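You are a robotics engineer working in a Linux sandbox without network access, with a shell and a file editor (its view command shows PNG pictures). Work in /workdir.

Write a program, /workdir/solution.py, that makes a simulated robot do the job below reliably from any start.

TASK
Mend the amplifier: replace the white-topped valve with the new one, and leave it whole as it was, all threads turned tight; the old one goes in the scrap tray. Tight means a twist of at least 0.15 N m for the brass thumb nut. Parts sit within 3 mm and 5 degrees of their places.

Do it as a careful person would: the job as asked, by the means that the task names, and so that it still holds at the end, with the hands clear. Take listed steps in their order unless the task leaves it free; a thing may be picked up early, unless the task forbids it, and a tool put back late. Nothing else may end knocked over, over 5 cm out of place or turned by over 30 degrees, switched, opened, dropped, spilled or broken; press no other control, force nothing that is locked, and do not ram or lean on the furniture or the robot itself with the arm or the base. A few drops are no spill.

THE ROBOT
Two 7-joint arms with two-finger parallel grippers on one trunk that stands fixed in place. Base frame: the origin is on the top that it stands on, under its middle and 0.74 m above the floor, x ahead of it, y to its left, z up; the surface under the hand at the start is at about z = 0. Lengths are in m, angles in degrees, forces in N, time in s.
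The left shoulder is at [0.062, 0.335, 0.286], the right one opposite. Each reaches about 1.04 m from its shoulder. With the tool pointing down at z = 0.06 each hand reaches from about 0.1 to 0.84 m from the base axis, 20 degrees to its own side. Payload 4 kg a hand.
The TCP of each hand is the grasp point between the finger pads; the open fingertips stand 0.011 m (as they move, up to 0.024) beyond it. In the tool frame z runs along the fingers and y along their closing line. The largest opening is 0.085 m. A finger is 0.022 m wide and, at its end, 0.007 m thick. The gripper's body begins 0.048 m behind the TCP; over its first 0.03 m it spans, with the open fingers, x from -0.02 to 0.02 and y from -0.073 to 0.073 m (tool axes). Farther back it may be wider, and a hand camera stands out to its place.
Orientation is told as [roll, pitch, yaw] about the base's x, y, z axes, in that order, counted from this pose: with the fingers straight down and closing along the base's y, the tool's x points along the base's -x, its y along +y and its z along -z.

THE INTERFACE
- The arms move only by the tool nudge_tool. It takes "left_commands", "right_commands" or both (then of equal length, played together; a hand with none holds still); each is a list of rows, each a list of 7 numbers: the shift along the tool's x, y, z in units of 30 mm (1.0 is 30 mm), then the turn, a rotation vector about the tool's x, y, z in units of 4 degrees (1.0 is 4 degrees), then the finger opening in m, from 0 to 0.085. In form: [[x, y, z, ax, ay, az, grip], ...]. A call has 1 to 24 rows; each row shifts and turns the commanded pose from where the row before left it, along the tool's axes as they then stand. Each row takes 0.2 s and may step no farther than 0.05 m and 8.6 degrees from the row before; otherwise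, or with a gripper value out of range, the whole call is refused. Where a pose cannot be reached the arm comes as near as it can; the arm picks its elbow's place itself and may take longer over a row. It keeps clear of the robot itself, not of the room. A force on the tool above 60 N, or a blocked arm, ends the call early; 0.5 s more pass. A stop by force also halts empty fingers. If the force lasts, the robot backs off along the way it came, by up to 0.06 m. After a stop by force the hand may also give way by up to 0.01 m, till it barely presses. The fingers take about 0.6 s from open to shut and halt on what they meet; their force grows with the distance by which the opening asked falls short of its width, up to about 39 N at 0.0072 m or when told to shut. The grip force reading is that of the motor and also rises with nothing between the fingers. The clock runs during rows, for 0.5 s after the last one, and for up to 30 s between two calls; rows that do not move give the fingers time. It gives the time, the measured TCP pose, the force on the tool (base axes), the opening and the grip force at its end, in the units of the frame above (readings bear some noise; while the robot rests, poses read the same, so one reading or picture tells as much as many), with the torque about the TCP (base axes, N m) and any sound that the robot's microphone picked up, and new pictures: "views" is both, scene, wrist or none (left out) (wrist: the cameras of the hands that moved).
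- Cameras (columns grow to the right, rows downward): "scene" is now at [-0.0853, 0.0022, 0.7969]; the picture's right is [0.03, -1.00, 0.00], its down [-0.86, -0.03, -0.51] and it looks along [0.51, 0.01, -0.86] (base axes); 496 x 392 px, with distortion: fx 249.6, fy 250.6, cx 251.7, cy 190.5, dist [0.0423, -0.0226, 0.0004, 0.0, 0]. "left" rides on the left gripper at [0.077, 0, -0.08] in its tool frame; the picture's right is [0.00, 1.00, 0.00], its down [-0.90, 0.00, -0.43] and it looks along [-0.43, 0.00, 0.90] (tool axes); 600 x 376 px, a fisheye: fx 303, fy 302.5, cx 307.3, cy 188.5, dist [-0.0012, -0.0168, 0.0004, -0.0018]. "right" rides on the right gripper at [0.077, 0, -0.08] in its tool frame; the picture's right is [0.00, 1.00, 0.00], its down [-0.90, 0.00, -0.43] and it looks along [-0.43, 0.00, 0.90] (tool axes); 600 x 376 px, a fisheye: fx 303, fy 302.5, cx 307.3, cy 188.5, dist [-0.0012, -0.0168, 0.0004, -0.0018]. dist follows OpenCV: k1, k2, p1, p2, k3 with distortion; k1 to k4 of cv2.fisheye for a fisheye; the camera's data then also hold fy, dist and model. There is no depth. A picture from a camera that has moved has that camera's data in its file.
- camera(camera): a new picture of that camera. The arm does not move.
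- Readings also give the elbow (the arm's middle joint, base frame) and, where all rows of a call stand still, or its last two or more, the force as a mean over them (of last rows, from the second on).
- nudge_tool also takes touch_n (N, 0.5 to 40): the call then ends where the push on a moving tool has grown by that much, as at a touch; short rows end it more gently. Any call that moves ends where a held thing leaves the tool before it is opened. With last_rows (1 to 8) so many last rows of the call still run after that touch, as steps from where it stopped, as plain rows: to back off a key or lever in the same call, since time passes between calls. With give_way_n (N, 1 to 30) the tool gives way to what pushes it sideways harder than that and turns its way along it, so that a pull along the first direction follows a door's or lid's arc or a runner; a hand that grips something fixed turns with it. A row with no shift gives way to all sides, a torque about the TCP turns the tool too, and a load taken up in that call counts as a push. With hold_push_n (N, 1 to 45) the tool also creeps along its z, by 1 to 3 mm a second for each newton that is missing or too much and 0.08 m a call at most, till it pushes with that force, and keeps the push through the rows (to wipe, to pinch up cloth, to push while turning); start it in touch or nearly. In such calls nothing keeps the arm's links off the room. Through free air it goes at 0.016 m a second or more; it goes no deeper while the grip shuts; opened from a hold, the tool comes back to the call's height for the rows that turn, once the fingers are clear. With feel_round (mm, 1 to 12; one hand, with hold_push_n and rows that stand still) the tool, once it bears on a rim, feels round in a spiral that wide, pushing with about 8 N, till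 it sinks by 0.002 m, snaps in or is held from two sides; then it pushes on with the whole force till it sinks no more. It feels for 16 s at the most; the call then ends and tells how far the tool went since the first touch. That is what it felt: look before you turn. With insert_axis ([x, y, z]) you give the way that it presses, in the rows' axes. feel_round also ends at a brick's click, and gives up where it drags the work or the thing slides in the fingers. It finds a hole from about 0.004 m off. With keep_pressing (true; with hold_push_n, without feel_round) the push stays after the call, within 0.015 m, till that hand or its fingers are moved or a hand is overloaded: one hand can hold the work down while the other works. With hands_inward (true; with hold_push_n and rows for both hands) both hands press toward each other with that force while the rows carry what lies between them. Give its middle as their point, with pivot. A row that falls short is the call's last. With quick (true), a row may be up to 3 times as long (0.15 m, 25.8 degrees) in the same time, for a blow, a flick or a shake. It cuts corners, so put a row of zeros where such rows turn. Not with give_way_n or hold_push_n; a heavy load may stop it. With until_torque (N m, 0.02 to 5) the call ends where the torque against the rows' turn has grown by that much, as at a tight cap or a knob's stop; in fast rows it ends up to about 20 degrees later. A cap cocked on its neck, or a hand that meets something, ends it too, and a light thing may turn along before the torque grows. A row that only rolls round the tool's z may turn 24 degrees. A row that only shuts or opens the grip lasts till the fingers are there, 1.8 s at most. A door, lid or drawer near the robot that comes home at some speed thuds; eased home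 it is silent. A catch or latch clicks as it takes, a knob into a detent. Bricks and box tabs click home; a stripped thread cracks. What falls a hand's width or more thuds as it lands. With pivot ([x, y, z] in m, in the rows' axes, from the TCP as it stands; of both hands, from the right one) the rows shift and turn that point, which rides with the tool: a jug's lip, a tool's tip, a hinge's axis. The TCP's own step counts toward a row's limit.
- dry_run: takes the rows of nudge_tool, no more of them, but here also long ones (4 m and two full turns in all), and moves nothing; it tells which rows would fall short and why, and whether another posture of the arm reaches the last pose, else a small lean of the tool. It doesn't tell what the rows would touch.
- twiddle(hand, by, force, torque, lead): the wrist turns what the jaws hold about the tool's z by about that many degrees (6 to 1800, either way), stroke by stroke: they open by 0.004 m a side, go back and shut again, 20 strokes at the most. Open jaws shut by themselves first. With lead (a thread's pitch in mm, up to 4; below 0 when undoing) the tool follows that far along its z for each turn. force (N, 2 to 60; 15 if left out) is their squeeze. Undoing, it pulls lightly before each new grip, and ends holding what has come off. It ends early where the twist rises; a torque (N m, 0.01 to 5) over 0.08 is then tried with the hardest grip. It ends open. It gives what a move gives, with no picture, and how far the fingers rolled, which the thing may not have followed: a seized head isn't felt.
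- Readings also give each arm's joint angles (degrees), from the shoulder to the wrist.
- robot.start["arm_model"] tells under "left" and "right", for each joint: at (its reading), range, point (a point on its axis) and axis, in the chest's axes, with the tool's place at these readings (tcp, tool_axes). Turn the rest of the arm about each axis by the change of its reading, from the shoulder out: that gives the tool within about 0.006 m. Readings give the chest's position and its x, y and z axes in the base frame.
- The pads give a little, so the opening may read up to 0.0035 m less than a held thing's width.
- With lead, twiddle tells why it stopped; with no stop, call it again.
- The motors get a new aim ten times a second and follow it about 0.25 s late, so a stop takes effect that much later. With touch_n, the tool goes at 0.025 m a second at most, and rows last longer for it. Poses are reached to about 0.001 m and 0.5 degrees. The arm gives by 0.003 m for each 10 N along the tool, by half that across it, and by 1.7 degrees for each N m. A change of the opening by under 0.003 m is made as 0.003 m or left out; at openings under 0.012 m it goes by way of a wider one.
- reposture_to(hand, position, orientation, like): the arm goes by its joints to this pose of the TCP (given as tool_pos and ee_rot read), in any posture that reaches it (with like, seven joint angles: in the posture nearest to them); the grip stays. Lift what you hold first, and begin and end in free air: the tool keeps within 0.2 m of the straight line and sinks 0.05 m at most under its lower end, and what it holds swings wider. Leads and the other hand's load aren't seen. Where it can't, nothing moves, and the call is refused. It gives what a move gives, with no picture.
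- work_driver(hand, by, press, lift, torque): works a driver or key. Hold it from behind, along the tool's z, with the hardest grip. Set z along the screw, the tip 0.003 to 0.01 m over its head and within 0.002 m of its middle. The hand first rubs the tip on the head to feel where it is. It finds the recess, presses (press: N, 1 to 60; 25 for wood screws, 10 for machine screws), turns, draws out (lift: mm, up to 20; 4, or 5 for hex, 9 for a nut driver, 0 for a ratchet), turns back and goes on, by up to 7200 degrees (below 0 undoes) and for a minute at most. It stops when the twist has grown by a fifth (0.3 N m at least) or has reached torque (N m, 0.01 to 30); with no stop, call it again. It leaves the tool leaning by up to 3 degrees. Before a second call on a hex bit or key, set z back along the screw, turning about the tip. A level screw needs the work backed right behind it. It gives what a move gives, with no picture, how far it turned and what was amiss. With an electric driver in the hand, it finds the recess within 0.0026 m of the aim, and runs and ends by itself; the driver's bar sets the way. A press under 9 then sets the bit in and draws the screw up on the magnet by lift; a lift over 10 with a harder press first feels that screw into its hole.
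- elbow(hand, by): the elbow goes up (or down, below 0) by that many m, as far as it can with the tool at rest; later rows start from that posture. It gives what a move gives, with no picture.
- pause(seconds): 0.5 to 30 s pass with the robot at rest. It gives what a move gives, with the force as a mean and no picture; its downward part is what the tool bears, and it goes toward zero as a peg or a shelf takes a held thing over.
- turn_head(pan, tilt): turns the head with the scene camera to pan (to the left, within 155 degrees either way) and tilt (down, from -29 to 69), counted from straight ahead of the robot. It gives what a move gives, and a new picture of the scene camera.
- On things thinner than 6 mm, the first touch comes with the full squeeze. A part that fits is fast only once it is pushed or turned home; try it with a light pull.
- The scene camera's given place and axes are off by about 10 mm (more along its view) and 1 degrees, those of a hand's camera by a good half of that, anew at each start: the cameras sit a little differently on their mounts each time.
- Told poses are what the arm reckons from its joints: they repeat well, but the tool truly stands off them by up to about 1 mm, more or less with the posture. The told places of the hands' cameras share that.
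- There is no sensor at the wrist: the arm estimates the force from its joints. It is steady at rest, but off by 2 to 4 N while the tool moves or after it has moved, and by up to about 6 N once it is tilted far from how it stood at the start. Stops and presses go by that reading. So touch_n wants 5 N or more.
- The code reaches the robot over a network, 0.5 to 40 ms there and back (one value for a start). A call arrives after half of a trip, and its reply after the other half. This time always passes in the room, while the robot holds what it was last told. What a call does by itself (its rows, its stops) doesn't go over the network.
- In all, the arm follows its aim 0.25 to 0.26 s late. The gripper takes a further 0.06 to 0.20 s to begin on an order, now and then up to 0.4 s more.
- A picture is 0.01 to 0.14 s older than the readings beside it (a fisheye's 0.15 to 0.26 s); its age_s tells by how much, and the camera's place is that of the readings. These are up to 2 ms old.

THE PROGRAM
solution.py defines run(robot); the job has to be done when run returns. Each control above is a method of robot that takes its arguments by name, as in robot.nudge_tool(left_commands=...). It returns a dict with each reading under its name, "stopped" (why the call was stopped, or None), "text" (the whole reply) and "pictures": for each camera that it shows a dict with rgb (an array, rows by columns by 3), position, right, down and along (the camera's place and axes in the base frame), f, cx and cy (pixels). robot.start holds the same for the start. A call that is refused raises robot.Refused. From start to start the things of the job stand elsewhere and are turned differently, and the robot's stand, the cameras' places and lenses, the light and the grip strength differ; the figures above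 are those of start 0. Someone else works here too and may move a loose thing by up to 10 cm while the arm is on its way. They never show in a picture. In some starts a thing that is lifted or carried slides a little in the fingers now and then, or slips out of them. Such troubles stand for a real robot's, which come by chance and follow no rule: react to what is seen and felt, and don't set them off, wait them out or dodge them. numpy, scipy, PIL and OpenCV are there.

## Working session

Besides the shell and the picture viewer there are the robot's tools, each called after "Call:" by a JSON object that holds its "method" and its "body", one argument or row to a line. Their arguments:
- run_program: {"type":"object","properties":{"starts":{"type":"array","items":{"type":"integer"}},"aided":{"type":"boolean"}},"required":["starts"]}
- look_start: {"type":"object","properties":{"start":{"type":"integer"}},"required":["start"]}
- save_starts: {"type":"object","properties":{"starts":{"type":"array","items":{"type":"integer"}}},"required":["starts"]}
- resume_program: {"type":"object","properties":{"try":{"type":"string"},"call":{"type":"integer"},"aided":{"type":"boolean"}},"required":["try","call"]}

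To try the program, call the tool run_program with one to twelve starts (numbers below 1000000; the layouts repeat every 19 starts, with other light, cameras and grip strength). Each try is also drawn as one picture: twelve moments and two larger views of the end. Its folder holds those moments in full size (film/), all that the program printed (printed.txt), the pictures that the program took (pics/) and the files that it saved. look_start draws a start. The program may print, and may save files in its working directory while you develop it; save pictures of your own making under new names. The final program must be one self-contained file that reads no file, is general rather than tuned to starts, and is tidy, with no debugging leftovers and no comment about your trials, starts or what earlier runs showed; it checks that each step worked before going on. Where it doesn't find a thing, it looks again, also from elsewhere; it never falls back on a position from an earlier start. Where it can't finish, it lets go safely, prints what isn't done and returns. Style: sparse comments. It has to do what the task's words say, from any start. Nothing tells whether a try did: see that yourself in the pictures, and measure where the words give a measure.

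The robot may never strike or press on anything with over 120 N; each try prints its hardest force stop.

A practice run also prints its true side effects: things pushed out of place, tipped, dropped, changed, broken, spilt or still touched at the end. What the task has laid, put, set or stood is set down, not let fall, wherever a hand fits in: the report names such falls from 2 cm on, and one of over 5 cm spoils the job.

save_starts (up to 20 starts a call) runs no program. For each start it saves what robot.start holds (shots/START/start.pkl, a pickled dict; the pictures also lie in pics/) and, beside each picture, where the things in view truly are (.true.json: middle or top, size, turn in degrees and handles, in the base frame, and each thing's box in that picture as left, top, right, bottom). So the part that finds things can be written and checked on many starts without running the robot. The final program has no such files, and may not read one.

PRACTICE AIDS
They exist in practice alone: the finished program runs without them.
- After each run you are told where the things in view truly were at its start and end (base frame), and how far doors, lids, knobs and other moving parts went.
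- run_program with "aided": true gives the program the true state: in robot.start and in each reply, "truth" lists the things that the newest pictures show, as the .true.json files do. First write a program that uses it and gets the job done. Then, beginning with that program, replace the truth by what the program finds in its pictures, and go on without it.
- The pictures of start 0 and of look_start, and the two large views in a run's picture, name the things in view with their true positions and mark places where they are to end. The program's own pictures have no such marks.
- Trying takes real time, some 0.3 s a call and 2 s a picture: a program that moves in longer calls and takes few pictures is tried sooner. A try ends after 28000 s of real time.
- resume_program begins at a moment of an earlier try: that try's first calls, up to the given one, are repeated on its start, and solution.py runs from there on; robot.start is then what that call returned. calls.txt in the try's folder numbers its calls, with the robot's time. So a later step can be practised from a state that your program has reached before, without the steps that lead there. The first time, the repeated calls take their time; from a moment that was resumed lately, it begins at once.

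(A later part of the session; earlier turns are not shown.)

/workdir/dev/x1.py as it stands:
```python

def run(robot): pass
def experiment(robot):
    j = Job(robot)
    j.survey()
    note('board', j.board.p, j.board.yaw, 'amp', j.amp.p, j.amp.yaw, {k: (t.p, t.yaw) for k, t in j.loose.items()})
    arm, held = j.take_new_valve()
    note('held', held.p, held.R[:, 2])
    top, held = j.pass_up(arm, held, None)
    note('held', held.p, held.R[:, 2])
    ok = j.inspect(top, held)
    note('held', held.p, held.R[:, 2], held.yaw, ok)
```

```bash
cd /workdir; ls; ls dev; wc -l dev/see.py dev/arm.py dev/job.py dev/x1.py dev/wrap.py; cat dev/see.py
```

```text
dev
pics
runs
shots
solution.py
start0
v
arm.py
base.py
data.py
e1.py
e10.py
e11.py
e12.py
e2.py
e3.py
e4.py
e5.py
e6.py
e7.py
e8.py
e9.py
job.py
kin.py
ls_truth.py
mk.sh
mont.py
see.py
t1.py
t2.py
t3.py
t4.py
t5.py
view.py
wrap.py
x1.py
  433 dev/see.py
  228 dev/arm.py
  450 dev/job.py
   12 dev/x1.py
   61 dev/wrap.py
 1184 total
import copy
import itertools

import cv2
import numpy as np
from scipy.spatial.transform import Rotation as Rot

X, Y, UP = np.eye(3)


# ---------------------------------------------------------------- geometry

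def unit(v):
    return v / np.linalg.norm(v, axis=-1, keepdims=True)


def rot(axis, deg):
    return Rot.from_rotvec(np.asarray(axis, float) * np.radians(deg)).as_matrix()


def wrap(deg, period=360.0):
    return (deg + period / 2) % period - period / 2


def heading(v):
    return np.degrees(np.arctan2(v[1], v[0]))


def axes(z, x):
    """The rotation with the given z axis whose x axis is nearest to x."""
    z = unit(np.asarray(z, float))
    y = unit(np.cross(z, x))
    return np.column_stack([np.cross(y, z), y, z])


def box(xs, ys, zs):
    return np.array([[x, y, z] for x in xs for y in ys for z in zs])


def lathe(*rings):
    a = np.linspace(0, 2 * np.pi, 36, endpoint=False)
    return np.vstack([np.column_stack([r * np.cos(a), r * np.sin(a), np.full_like(a, h)]) for h, r in rings])


def lattice(corners, step):
    low, high = corners.min(0), corners.max(0)
    return box(*(np.linspace(a, b, int(np.ceil((b - a) / step)) + 1) for a, b in zip(low, high)))


def finger_boxes(gap):
    half = gap / 2
    tip = 0.011 + 0.013 * np.sqrt(min(1.0, max(0.085 - gap, 0.0) / 0.053))
    spans = ((0.011, 0.008, tip, tip - 0.012), (0.011, 0.015, tip - 0.012, tip - 0.04),
             (0.02, min(0.04, 0.073 - half), tip - 0.04, -0.06))
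    return [box((-w, w), (s * half, s * (half + t)), (a, b)) for s in (-1, 1) for w, t, a, b in spans]


PALM = box((-0.02, 0.02), (-0.06, 0.06), (-0.048, -0.078))


# ---------------------------------------------------------------- colours

def ramp(x, zero, one):
    return np.clip((x - zero) / (one - zero), 0, 1)


def light(c):
    return c.mean(-1)


def ratio(c, a, b):
    return np.log((c[..., a] + 8) / (c[..., b] + 8))


def is_board(c):
    return ramp(ratio(c, 2, 0), 0.0, 0.12) * ramp(light(c), 190, 160)


def is_wood(c):
    return ramp(ratio(c, 1, 2), 0.14, 0.22) * ramp(light(c), 45, 65)


def is_red(c):
    return ramp(ratio(c, 0, 1), 0.22, 0.35) * ramp(ratio(c, 1, 2), 0.3, 0.2)


def is_brass(c):
    return ramp(ratio(c, 1, 2), 0.3, 0.45) * ramp(c[..., 0], 70, 110)


def is_foreign(c):
    return (1 - is_board(c)) * (1 - is_wood(c))


def is_dark(c):
    return is_foreign(c) * ramp(light(c), 110, 80)


# ---------------------------------------------------------------- pictures

def sample(image, uv):
    flat = np.ascontiguousarray(uv.reshape(-1, 2), np.float32)
    n = len(flat)
    out = cv2.remap(image, np.resize(flat, (n // 1000 + 1, 1000, 2)), None, cv2.INTER_LINEAR)
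    return out.reshape(-1, *image.shape[2:])[:n].reshape(*uv.shape[:-1], *image.shape[2:])


class Camera:
    """What is learnt of a camera: its offset from the told pose, and its colour balance."""

    def __init__(self):
        self.mount, self.gain = np.zeros(6), np.ones(3, np.float32)


class View:
    def __init__(self, picture, camera):
        self.camera, self.raw = camera, picture['rgb'].astype(np.float32)
        self.told_R = np.column_stack([picture[k] for k in ('right', 'down', 'along')])
        self.told_t = np.array(picture['position'])
        self.f = np.array([picture['f'], picture.get('fy', picture['f'])])
        self.c = np.array([picture['cx'], picture['cy']])
        self.dist, self.fisheye = np.array(picture['dist']), picture.get('model') == 'fisheye'
        rows, columns = np.indices(self.raw.shape[:2])
        lens = np.hypot(columns - self.c[0], rows - self.c[1]) < self.f[0] * (1.05 if self.fisheye else 2.0)
        self.open = cv2.erode(lens.astype(np.uint8), np.ones((5, 5)), borderValue=0)

    @property
    def t(self):
        return self.told_t + self.told_R @ self.camera.mount[:3]

    @property
    def R(self):
        return self.told_R @ Rot.from_rotvec(self.camera.mount[3:]).as_matrix()

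    def project(self, points):
        q = (points - self.t) @ self.R
        r = np.maximum(np.hypot(q[..., 0], q[..., 1]), 1e-9)
        angle, k = np.arctan2(r, q[..., 2]), self.dist
        if self.fisheye:
            a = np.minimum(angle, 1.4) ** 2
            bent = angle * (1 + a * (k[0] + a * (k[1] + a * (k[2] + a * k[3]))))
        else:
            slope = np.tan(np.minimum(angle, 1.2))
            a = np.minimum(slope, 1.3) ** 2
            bent = slope * (1 + a * (k[0] + a * (k[1] + a * k[4])))
        return q[..., :2] * (bent / r)[..., None] * self.f + self.c

    def colour(self, uv):
        return sample(self.raw, uv) * self.camera.gain

    def shows(self, uv):
        return sample(self.open, uv) > 0

    def hide(self, points):
        hull = cv2.convexHull(np.round(self.project(points)).astype(np.int32))
        cv2.fillConvexPoly(self.open, hull, 0)
        cv2.polylines(self.open, [hull], True, 0, 5)

    def seen_from(self, p, R, camera):
        """The same picture told in the frame (p, R), with another camera's unknowns."""
        view = copy.copy(self)
        view.told_t, view.told_R, view.camera = (self.t - p) @ R, R.T @ self.R, camera
        return view

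    def without(self, things):
        view = copy.copy(self)
        view.open = self.open.copy()
        for thing in things:
            for part in thing.bulk:
                view.hide(thing.at(lattice(part, 0.04)))
        return view

    def hide_hand(self, p, R, gap):
        for part in finger_boxes(gap) + [PALM]:
            self.hide(p + lattice(part, 0.015) @ R.T)

    def plan(self, centre, radius, cell):
        """The picture laid out on the level plane round centre, x down the rows and y along them."""
        s = np.arange(-radius, radius + cell / 2, cell)
        grid = centre + np.stack(np.meshgrid(s, s, [0.0], indexing='ij'), -1)[:, :, 0]
        uv = self.project(grid)
        return grid, self.colour(uv), self.shows(uv)


def locate(view, likeness, centre, radius, core, size, cell=0.002, step=10):
    """The best place and yaw for an oblong that is like this over its core and unlike it beyond its size."""
    reach = np.hypot(*size) / 2 + 0.012
    grid, colours, shown = view.plan(centre, radius + reach, cell)
    like = (likeness(colours) * shown).astype(np.float32)
    near = np.linalg.norm(grid - centre, axis=-1) <= radius
    s = np.arange(-int(reach / cell), int(reach / cell) + 1) * cell
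    best = -1.0, centre, 0.0
    for yaw in np.arange(-90, 90, step):
        uv = np.abs(np.stack(np.meshgrid(s, s, indexing='ij'), -1) @ rot(UP, yaw)[:2, :2])
        inner = np.all(uv <= np.array(core) / 2, -1)
        ring = np.all(uv <= np.array(size) / 2 + 0.012, -1) & np.any(uv > np.array(size) / 2, -1)
        score = near * cv2.filter2D(like, -1, inner / inner.sum() - ring / ring.sum())
        at = np.unravel_index(np.argmax(score), score.shape)
        if score[at] > best[0]:
            best = score[at], grid[at], yaw
    return best


# ---------------------------------------------------------------- outline fitting

class Solid:
    """A convex shape, with the tests for the colours just inside and just outside its outline."""

    def __init__(self, vertices, inner, outer, spacing, contrast=15):
        self.vertices, self.inner, self.outer, self.spacing, self.contrast = vertices, inner, outer, spacing, contrast

    def outline(self, eye):
        q = self.vertices - eye
        flat = q @ axes(q.mean(0), [0.6, 0.7, 0.01])
        flat = flat[:, :2] / np.maximum(flat[:, 2:], 1e-3)
        ring = self.vertices[cv2.convexHull(1000 * flat.astype(np.float32), returnPoints=False)[:, 0]]
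        steps = np.roll(ring, -1, 0) - ring
        ends = np.cumsum(np.linalg.norm(steps, axis=1))
        s = np.arange(self.spacing / 2, ends[-1], self.spacing)
        i = np.searchsorted(ends, s)
        along = unit(steps[i])
        return ring[i] + steps[i] - along * (ends[i] - s)[:, None], along


class Thing:
    """A pose, with solids to see it by, boxes to keep clear of, and the ways in which a fit may move it."""

    def __init__(self, solids, p, R, free=(0, 1, 5), bulk=()):
        self.solids, self.p, self.R, self.free, self.bulk = solids, np.array(p, float), R, list(free), bulk

    def at(self, local):
        return self.p + np.asarray(local) @ self.R.T

    def carried(self, p, R):
        return Thing(self.solids, p + R @ self.p, R @ self.R, self.free, self.bulk)

    def relative(self, p, R):
        return self.carried(-p @ R, R.T)

    def distance(self, points):
        local = (points - self.p) @ self.R
        out = np.array([np.maximum(b.min(0) - local, local - b.max(0)) for b in self.bulk])
        return (np.linalg.norm(np.maximum(out, 0), axis=-1) + np.minimum(out.max(-1), 0)).min(0)

    @property
    def yaw(self):
        return heading(self.R[:, 0])


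CONTRAST = np.array([[1 / 3, 1, 0.5], [1 / 3, 0, -1], [1 / 3, -1, 0.5]], np.float32)
SCALE = np.array([0.001] * 3 + [0.01] * 3)
MOUNT_SPREAD = np.array([0.006] * 3 + [0.006] * 3)


def edges(view, thing, solid, reach):
    """Outline points of the solid, with the picture's edges within reach of them and the normals there."""
    local, along = solid.outline((view.t - thing.p) @ thing.R)
    uv = view.project(thing.at(local))
    tangent = unit(view.project(thing.at(local + 1e-4 * along)) - uv)
    normal = tangent[:, ::-1] * [1, -1]
    s = np.arange(-reach - 3, reach + 3.1, 0.5)
    strip = uv[:, None] + normal[:, None] * s[:, None]
    c = sum(view.colour(strip + k * tangent[:, None]) for k in (-1, 0, 1)) / 3
    step = np.linalg.norm((c[:, 3:-7] + c[:, 4:-6] - c[:, 6:-4] - c[:, 7:-3]) @ CONTRAST, axis=-1) / 2
    a, b, d = step[:, :-2], step[:, 1:-1], step[:, 2:]
    fitting = (solid.inner(c[:, 1:-11]) > 0.5) & (solid.outer(c[:, 11:-1]) > 0.5) & view.shows(strip[:, 6:-6])
    strength = b * fitting * (b >= a) * (b >= d)
    best = np.arange(len(uv)), np.argmax(strength, 1)
    shift = s[6 + best[1]] + 0.25 * (d - a)[best] / np.maximum((2 * b - a - d)[best], 1e-3)
    ok = strength[best] > solid.contrast
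    return local[ok], (uv + normal * shift[:, None])[ok], normal[ok]


def fit(views, things, reaches=(8, 4, 2.5, 2.5), camera=None):
    """Moves the things, and the camera if given, onto the edges; returns how many edge points bear out each solid."""
    def misses(step):
        rest = step
        for t, (p, R) in zip(things, poses):
            d = np.zeros(6)
            d[t.free], rest = rest[:len(t.free)] * SCALE[t.free], rest[len(t.free):]
            t.p, t.R = p + d[:3], Rot.from_rotvec(d[3:]).as_matrix() @ R
        if camera:
            camera.mount = mount + rest * SCALE
        gaps = [np.sum((v.project(t.at(local)) - found) * normal, 1) for v, t, _, local, found, normal in marks]
        return np.concatenate(gaps + ([camera.mount / MOUNT_SPREAD] if camera else []))

    count = sum(len(t.free) for t in things) + 6 * bool(camera)
    for reach in reaches:
        marks = [(v, t, s, *edges(v, t, s, reach)) for v in views for t in things for s in t.solids]
        poses, mount = [(t.p, t.R) for t in things], camera and camera.mount
        n = sum(len(mark[3]) for mark in marks)
        miss, step = misses(np.zeros(count)), np.zeros(count)
        slopes = np.column_stack([(misses(0.01 * e) - miss) / 0.01 for e in np.eye(count)])
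        weight = np.full(len(miss), 0.2)
        for width in np.geomspace(reach, reach / 5, 8):
            weight[:n] = 1 / (1 + ((miss + slopes @ step)[:n] / width) ** 2)
            weighed = slopes.T * weight
            step = -np.linalg.solve(weighed @ slopes + 0.05 * np.eye(count), weighed @ miss)
        near = iter(np.abs(misses(step)) < 1)
    support = {s: 0 for t in things for s in t.solids}
    for _, _, solid, local, _, _ in marks:
        support[solid] += sum(int(next(near)) for _ in local)
    return support


# ---------------------------------------------------------------- the things of the job

def is_ground(c):
    return 1 - is_foreign(c)


def is_lit(c):
    return ramp(light(c), 60, 80)


BOARD_TOP, CHASSIS_TOP, CAGE_TOP, STUD_TOP, TRAY_FLOOR, TRAY_RIM = 0.009, 0.065, 0.145, 0.159, 0.013, 0.033
NUT_WIDTH, NUT_HEIGHT, NUT_PITCH, NUT_TURNS = 0.0252, 0.013, 0.0008, 6.0
CAGE_WIDTH, CAGE_HEIGHT = 0.05, 0.08
BASE_WIDTH, GLASS_WIDTH, VALVE_LENGTH, VALVE_SEAT, SOCKET_SPACING = 0.032, 0.0287, 0.083, 0.055, 0.068

BOARD = Solid(box((-0.13, 0.13), (-0.28, 0.28), (0, BOARD_TOP)), is_board, is_wood, 0.012)
CHASSIS = Solid(box((-0.0408, 0.1092), (-0.115, 0.115), (0.02, CHASSIS_TOP)), is_red, is_board, 0.006)
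NUT = Solid(lathe((0, 0.0126), (NUT_HEIGHT, 0.0126)), is_brass, lambda c: 1 - is_brass(c), 0.002, 40)
CAGE = Solid(box((-0.025, 0.025), (-0.059, 0.059), (0, CAGE_HEIGHT)), is_dark, is_ground, 0.003, 10)
TRAY = Solid(box((-0.0425, 0.0425), (-0.06, 0.06), (TRAY_RIM,)), is_foreign, is_ground, 0.004, 25)
DOME = [(0.0687 + 0.0143 * np.sin(a), 0.0143 * np.cos(a)) for a in np.linspace(0, 1.5, 6)]
BASE = Solid(lathe((0.014, 0.016), (0.034, 0.016)), is_dark, is_ground, 0.0015, 8)
GLASS = Solid(lathe((0.034, 0.0143), *DOME), lambda c: 1 - is_board(c), is_ground, 0.003, 8)
RAISED_BASE = Solid(BASE.vertices, lambda c: 1 - is_lit(c), is_lit, 0.001, 20)
SPIGOT = Solid(lathe((0, 0.003), (0.002, 0.004), (0.014, 0.004)), lambda c: 1 - is_lit(c), is_lit, 0.001, 20)


def new_board(p, yaw):
    return Thing([BOARD], np.r_[p[:2], 0], rot(UP, yaw), bulk=[BOARD.vertices])


def new_amplifier(p, yaw):
    """Its origin is under the stud and its x axis points away from the knobs."""
    return Thing([CHASSIS], np.r_[p[:2], 0], rot(UP, yaw),
                 bulk=[box((-0.053, 0.11), (-0.115, 0.115), (0, CHASSIS_TOP)),
                       box((-0.025, 0.025), (-0.059, 0.059), (0, STUD_TOP)),
                       box((0.035, 0.108), (-0.11, 0.11), (0, 0.135))])


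def new_nut(p):
    return Thing([NUT], p, np.eye(3), (0, 1), [NUT.vertices])


def new_cage(p, yaw):
    return Thing([CAGE], p, rot(UP, yaw), bulk=[CAGE.vertices])


def new_tray(p, yaw):
    return Thing([TRAY], np.r_[p[:2], 0], rot(UP, yaw), bulk=[box((-0.0425, 0.0425), (-0.06, 0.06), (0, TRAY_RIM))])


def new_valve(p, R):
    """Its origin is the spigot's tip, its z axis points to the dome and its x axis to the key, once that is known."""
    return Thing([BASE, GLASS], p, R, range(6), [box((-0.016, 0.016), (-0.016, 0.016), (0, VALVE_LENGTH))])


def balance(camera, views, board):
    """Sets the camera's gain from the colours on the two sides of the board's edge."""
    marks = [(v, *edges(v, board, BOARD, 2.5)[1:]) for v in views]
    inner, outer = (np.median(np.vstack([v.colour(uv + k * n) for v, uv, n in marks]), 0) for k in (-6, 6))
    camera.gain = camera.gain * (np.array([115, 114, 103]) / np.sqrt(inner * outer)).astype(np.float32)


def spot_board(view):
    def is_bluish(c):
        return ramp(ratio(c, 2, 0), -0.2, -0.05) * ramp(light(c), 150, 120)

    score, p, yaw = locate(view, is_bluish, np.array([0.35, 0, BOARD_TOP]), 0.45, (0.26, 0.56), (0.26, 0.56), 0.006, 4)
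    return new_board(p, yaw) if score > 0.3 else None


def spot_amplifier(view, near, yaw):
    centre = np.r_[near[:2], CHASSIS_TOP]
    score, p, found = locate(view, is_red, centre, 0.16, (0.15, 0.23), (0.154, 0.234), 0.003, 3)
    yaw += wrap(found - yaw, 180)
    return new_amplifier(p - rot(UP, yaw) @ X * 0.034, yaw) if score > 0.15 else None


def spot_nut(view, near):
    score, p, _ = locate(view, is_brass, np.r_[near[:2], 0.018], 0.2, (0.016, 0.016), (0.036, 0.036), step=45)
    return new_nut(np.r_[p[:2], BOARD_TOP]) if score > 0.55 else None


def spot_cage(view, near):
    score, p, yaw = locate(view, is_dark, np.r_[near[:2], 0.05], 0.2, (0.045, 0.11), (0.095, 0.16), 0.003, 6)
    return new_cage(np.r_[p[:2], BOARD_TOP], yaw) if score > 0.55 else None


def spot_tray(view, near):
    def is_metal(c):
        return is_foreign(c) * is_lit(c)

    score, p, yaw = locate(view, is_metal, np.r_[near[:2], 0.027], 0.25, (0.08, 0.115), (0.09, 0.125), 0.003, 5)
    return new_tray(p, yaw) if score > 0.45 else None


def spot_valve(view, near):
    score, p, yaw = locate(view, is_dark, np.r_[near[:2], 0.021], 0.22, (0.064, 0.016), (0.095, 0.04))
    if score < 0.6:
        return None
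    options = []
    for axis in (rot(UP, yaw) @ X, rot(UP, yaw) @ -X):
        valve = new_valve(p - 0.046 * axis, axes(axis, UP))
        valve.free = [0, 1, 5]
        support = fit([view], [valve], (8, 5, 3, 2.5))
        valve.free = list(range(6))
        options.append((support[BASE], valve))
    return max(options, key=lambda option: option[0])[1]


def stripe_angle(views, valve):
    """Where the white stripe that marks the key runs, in degrees from the valve's x axis; None if it is not seen."""
    angles = np.arange(0, 360, 2)
    normals = np.array([rot(UP, a) @ X for a in angles])
    points = valve.at(0.016 * normals[:, None] + np.linspace(0.018, 0.031, 8)[:, None] * UP)
    best = 25, None
    for view in views:
        uv = view.project(points)
        level = np.percentile(light(view.colour(uv)), 30, axis=1)
        level = (np.roll(level, 1) + level + np.roll(level, -1)) / 3
        facing = np.sum(normals @ valve.R.T * unit(view.t - points[:, 0]), 1)
        ridge = level - np.maximum(np.roll(level, 7), np.roll(level, -7))
        ridge *= (facing > 0.2) * (view.shows(uv).mean(1) > 0.7) * np.sqrt(np.abs(facing))
        if ridge.max() > best[0]:
            around = np.arange(-5, 6)
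            weight = np.maximum(ridge[(np.argmax(ridge) + around) % len(angles)] - ridge.max() / 2, 0)
            best = ridge.max(), angles[np.argmax(ridge)] + 2 * (weight @ around) / weight.sum()
    return best[1]
```

```bash
cd /workdir; cat dev/arm.py
```

```text
# ---------------------------------------------------------------- arms

DOWN = np.diag([-1.0, 1.0, -1.0])
WIDE = 0.085
HAND_LENGTH, UPPER_ARM, FOREARM = 0.3095, 0.4208, 0.3143
PARKED = np.array([10, -20, 0, 42, 0, 103, 0.0])


class Trouble(Exception):
    pass


def turn_between(A, B):
    return Rot.from_matrix(A.T @ B).as_rotvec(degrees=True)


def angle_between(A, B):
    return np.linalg.norm(turn_between(A, B))


class Chain:
    def __init__(self, model, origin, chest_axes):
        chest = np.array(chest_axes).T
        self.at, self.limit = np.array(model['at']), np.array(model['range'])
        self.point = np.array(model['point']) @ chest.T + origin
        self.axis = unit(np.array(model['axis']) @ chest.T)
        self.tcp, self.tool = chest @ model['tcp'] + origin, chest @ np.array(model['tool_axes']).T
        self.shoulder = self.point[1]
        self.roll_sign = np.sign(self.axis[6] @ self.tool[:, 2])

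    def forward(self, q):
        R, t, points, directions = np.eye(3), np.zeros(3), [], []
        turns = Rot.from_rotvec(self.axis * np.radians(q - self.at)[:, None]).as_matrix()
        for p, a, T in zip(self.point, self.axis, turns):
            points.append(R @ p + t)
            directions.append(R @ a)
            R, t = R @ T, t + R @ (p - T @ p)
        return R @ self.tcp + t, R @ self.tool, np.array(points), np.array(directions)

    def posture(self, p, R):
        """The elbow-up joint angles nearest to the pose, and whether they reach it."""
        w = p - HAND_LENGTH * R[:, 2] - self.shoulder
        span = np.linalg.norm(w)
        d = np.clip(span, 0.26, 0.722)
        lean = np.arccos(w[2] / span) - np.arccos((UPPER_ARM**2 + d * d - FOREARM**2) / (2 * UPPER_ARM * d))
        bend = np.pi - np.arccos((UPPER_ARM**2 + FOREARM**2 - d * d) / (2 * UPPER_ARM * FOREARM))
        q = np.array([heading(w) * np.sign(self.axis[0, 2]), np.degrees(lean), 0, np.degrees(bend), 0, 0, 0])
        _, straight, _, a = self.forward(q)
        B = np.column_stack([a[4], a[5], np.cross(a[4], a[5])])
        q[4:] = Rot.from_matrix(B.T @ R @ straight.T @ B).as_euler('XYX', degrees=True) * [1, 1, np.sign(a[4] @ a[6])]
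        return q, d == span and abs(q[4]) < 150 and 8 < q[5] < 113 and abs(q[6]) < 168


class Link:
    def __init__(self, robot):
        self.robot, self.state = robot, dict(robot.start)

    def call(self, name, **arguments):
        try:
            reply = getattr(self.robot, name)(**arguments)
        except self.robot.Refused as refusal:
            raise Trouble(f'{name} was refused: {refusal}') from None
        self.state.update(reply)
        return reply


class Arm:
    def __init__(self, link, side):
        start = link.state
        self.link, self.side, self.camera = link, side, Camera()
        self.chain = Chain(start['arm_model'][side], np.array(start['chest position']), start['chest axes'])
        self.grip, self.held_width, self.parked, self.poses_seen = WIDE, None, False, []
        self.sync()

    def read(self, name):
        return np.array(self.link.state[f'{self.side}_{name}'])

    @property
    def p(self):
        return self.read('tool_pos')

    @property
    def R(self):
        return Rot.from_euler('xyz', self.read('ee_rot'), degrees=True).as_matrix() @ DOWN

    @property
    def q(self):
        return self.read('joint angles')

    @property
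    def gap(self):
        return float(self.read('finger_gap'))

    def sync(self):
        self.aim_p, self.aim_R = self.p, self.R

    def reaches(self, p, R):
        return self.chain.posture(p, R)[1]

    def rolled(self, p, R, wrist):
        """R rolled about the fingers so that the last joint stands at this angle."""
        return R @ rot(UP, (wrist - self.chain.posture(p, R)[0][6]) * self.chain.roll_sign)

    def leaned(self, p, R):
        """R leaned toward or away from the shoulder by as little as brings p within reach."""
        across = unit(np.cross(p - self.chain.shoulder, UP))
        options = [rot(across, sign * deg) @ R for deg in range(0, 45, 4) for sign in (1, -1)]
        return next((T for T in options if self.reaches(p, T)), R)

    def upright(self, p, wrist=0.0):
        return self.rolled(p, self.leaned(p, self.rolled(p, DOWN, 0.0)), wrist)

    def follow(self, poses, **options):
        """Runs the tool through the poses; returns why it stopped, or None."""
        self.parked = False
        for first in range(0, len(poses), 24):
            rows = []
            for p, R in poses[first:first + 24]:
                step = np.r_[self.aim_R.T @ (p - self.aim_p) / 0.03, turn_between(self.aim_R, R) / 4, self.grip]
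                rows.append(step.tolist())
                self.aim_p, self.aim_R = p, R
            stopped = self.link.call('nudge_tool', **{f'{self.side}_commands': rows}, **options)['stopped']
            if stopped or 'hold_push_n' in options:
                self.sync()
            if self.held_width and self.gap < self.held_width - 0.008:
                self.held_width = None
                raise Trouble(f'the {self.side} hand lost what it held')
            if stopped:
                return stopped
        return None

    def line(self, p, R=None, step=0.04, **options):
        turn = turn_between(self.aim_R, self.aim_R if R is None else R)
        n = int(max(np.linalg.norm(p - self.aim_p) / step, np.linalg.norm(turn) / 8.4)) + 1
        shares = np.arange(1, n + 1) / n
        return self.follow([(self.aim_p + s * (p - self.aim_p), self.aim_R @ rot(turn, s)) for s in shares], **options)

    def arrive(self, p, R, within):
        for _ in range(3):
            if np.linalg.norm(self.p - p) < within and angle_between(self.R, R) < 600 * within:
                return
            self.sync()
            if self.line(p, R):
                break
        if np.linalg.norm(self.p - p) > within + 0.002 or angle_between(self.R, R) > 600 * within + 1:
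            self.sync()
            raise Trouble(f'the {self.side} hand did not get where it was sent')

    def move(self, p, R=None, step=0.04, within=0.003):
        R = self.aim_R if R is None else R
        stopped = self.line(p, R, step)
        if stopped:
            raise Trouble(stopped)
        self.arrive(p, R, within)

    def travel(self, p, R, within=0.003):
        """Goes along a straight line, turning the way that the wrist joints allow."""
        start, goal = self.chain.posture(self.aim_p, self.aim_R)[0], self.chain.posture(p, R)[0]
        start[4:] = self.q[4:] + wrap(start[4:] - self.q[4:])
        turns = [self.chain.forward(q)[1] for q in np.linspace(start, goal, 21)]
        fastest = 20 * max(angle_between(A, B) for A, B in zip(turns, turns[1:]))
        n = int(max(np.linalg.norm(p - self.aim_p) / 0.04, fastest / 7.8)) + 1
        places, postures = np.linspace(self.aim_p, p, n + 1)[1:], np.linspace(start, goal, n + 1)[1:]
        stopped = self.follow([(at, self.chain.forward(q)[1]) for at, q in zip(places, postures)])
        if stopped:
            raise Trouble(stopped)
        if abs(self.q[2]) > 25 and abs(goal[6]) < 150:
            self.link.call('elbow', hand=self.side, by=0.4)
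        self.arrive(p, R, within)

    def rise(self, z):
        if self.aim_p[2] < z:
            p = np.r_[self.aim_p[:2], z]
            self.move(p, self.leaned(p, self.aim_R), step=0.025, within=0.01)

    def cross(self, p, R, z=0.21, within=0.003):
        """Goes up, over at no less than z, and down to the pose."""
        self.rise(z)
        above = np.r_[p[:2], max(z, p[2])]
        if p[2] < z:
            self.travel(above, self.leaned(above, R), within=0.02)
        self.travel(p, R, within)

    def park(self):
        if not self.parked:
            self.rise(0.26)
            self.travel(*self.chain.forward(PARKED)[:2], within=0.03)
            self.parked = True

    def wait(self, rows=1, **options):
        return self.follow([(self.aim_p, self.aim_R)] * rows, **options)

    def spin(self, deg, advance=0.0, **options):
        n = int(abs(deg) / 11.7) + 1
        p, R = self.aim_p, self.aim_R
        return self.follow([(p + s * advance * R[:, 2], R @ rot(UP, s * deg)) for s in np.arange(1, n + 1) / n], **options)

    def feel(self, p, step=0.002, force=7):
        """Goes toward p till something is touched, and tells whether it was."""
        for attempt in range(5):
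            before = self.p
            if not self.line(p, step=step, touch_n=force):
                return False
            if attempt and np.linalg.norm(self.p - before) < 0.0015:
                break
        return True

    def open(self, gap):
        self.held_width = None
        if self.grip != gap:
            self.grip = gap
            self.wait()

    def shut(self, width):
        self.grip = 0.0
        self.wait()
        if abs(self.gap - width) > 0.003:
            raise Trouble(f'the {self.side} hand shut to {self.gap:.4f} m on a thing {width} m wide')
        self.held_width = width

    def look(self):
        view = View(self.link.call('camera', camera=self.side)['pictures'][self.side], self.camera)
        self.poses_seen.append((self.p, self.R, self.gap))
        if self.camera.mount.any():
            view.hide_hand(self.p, self.R, self.gap)
        return view
```

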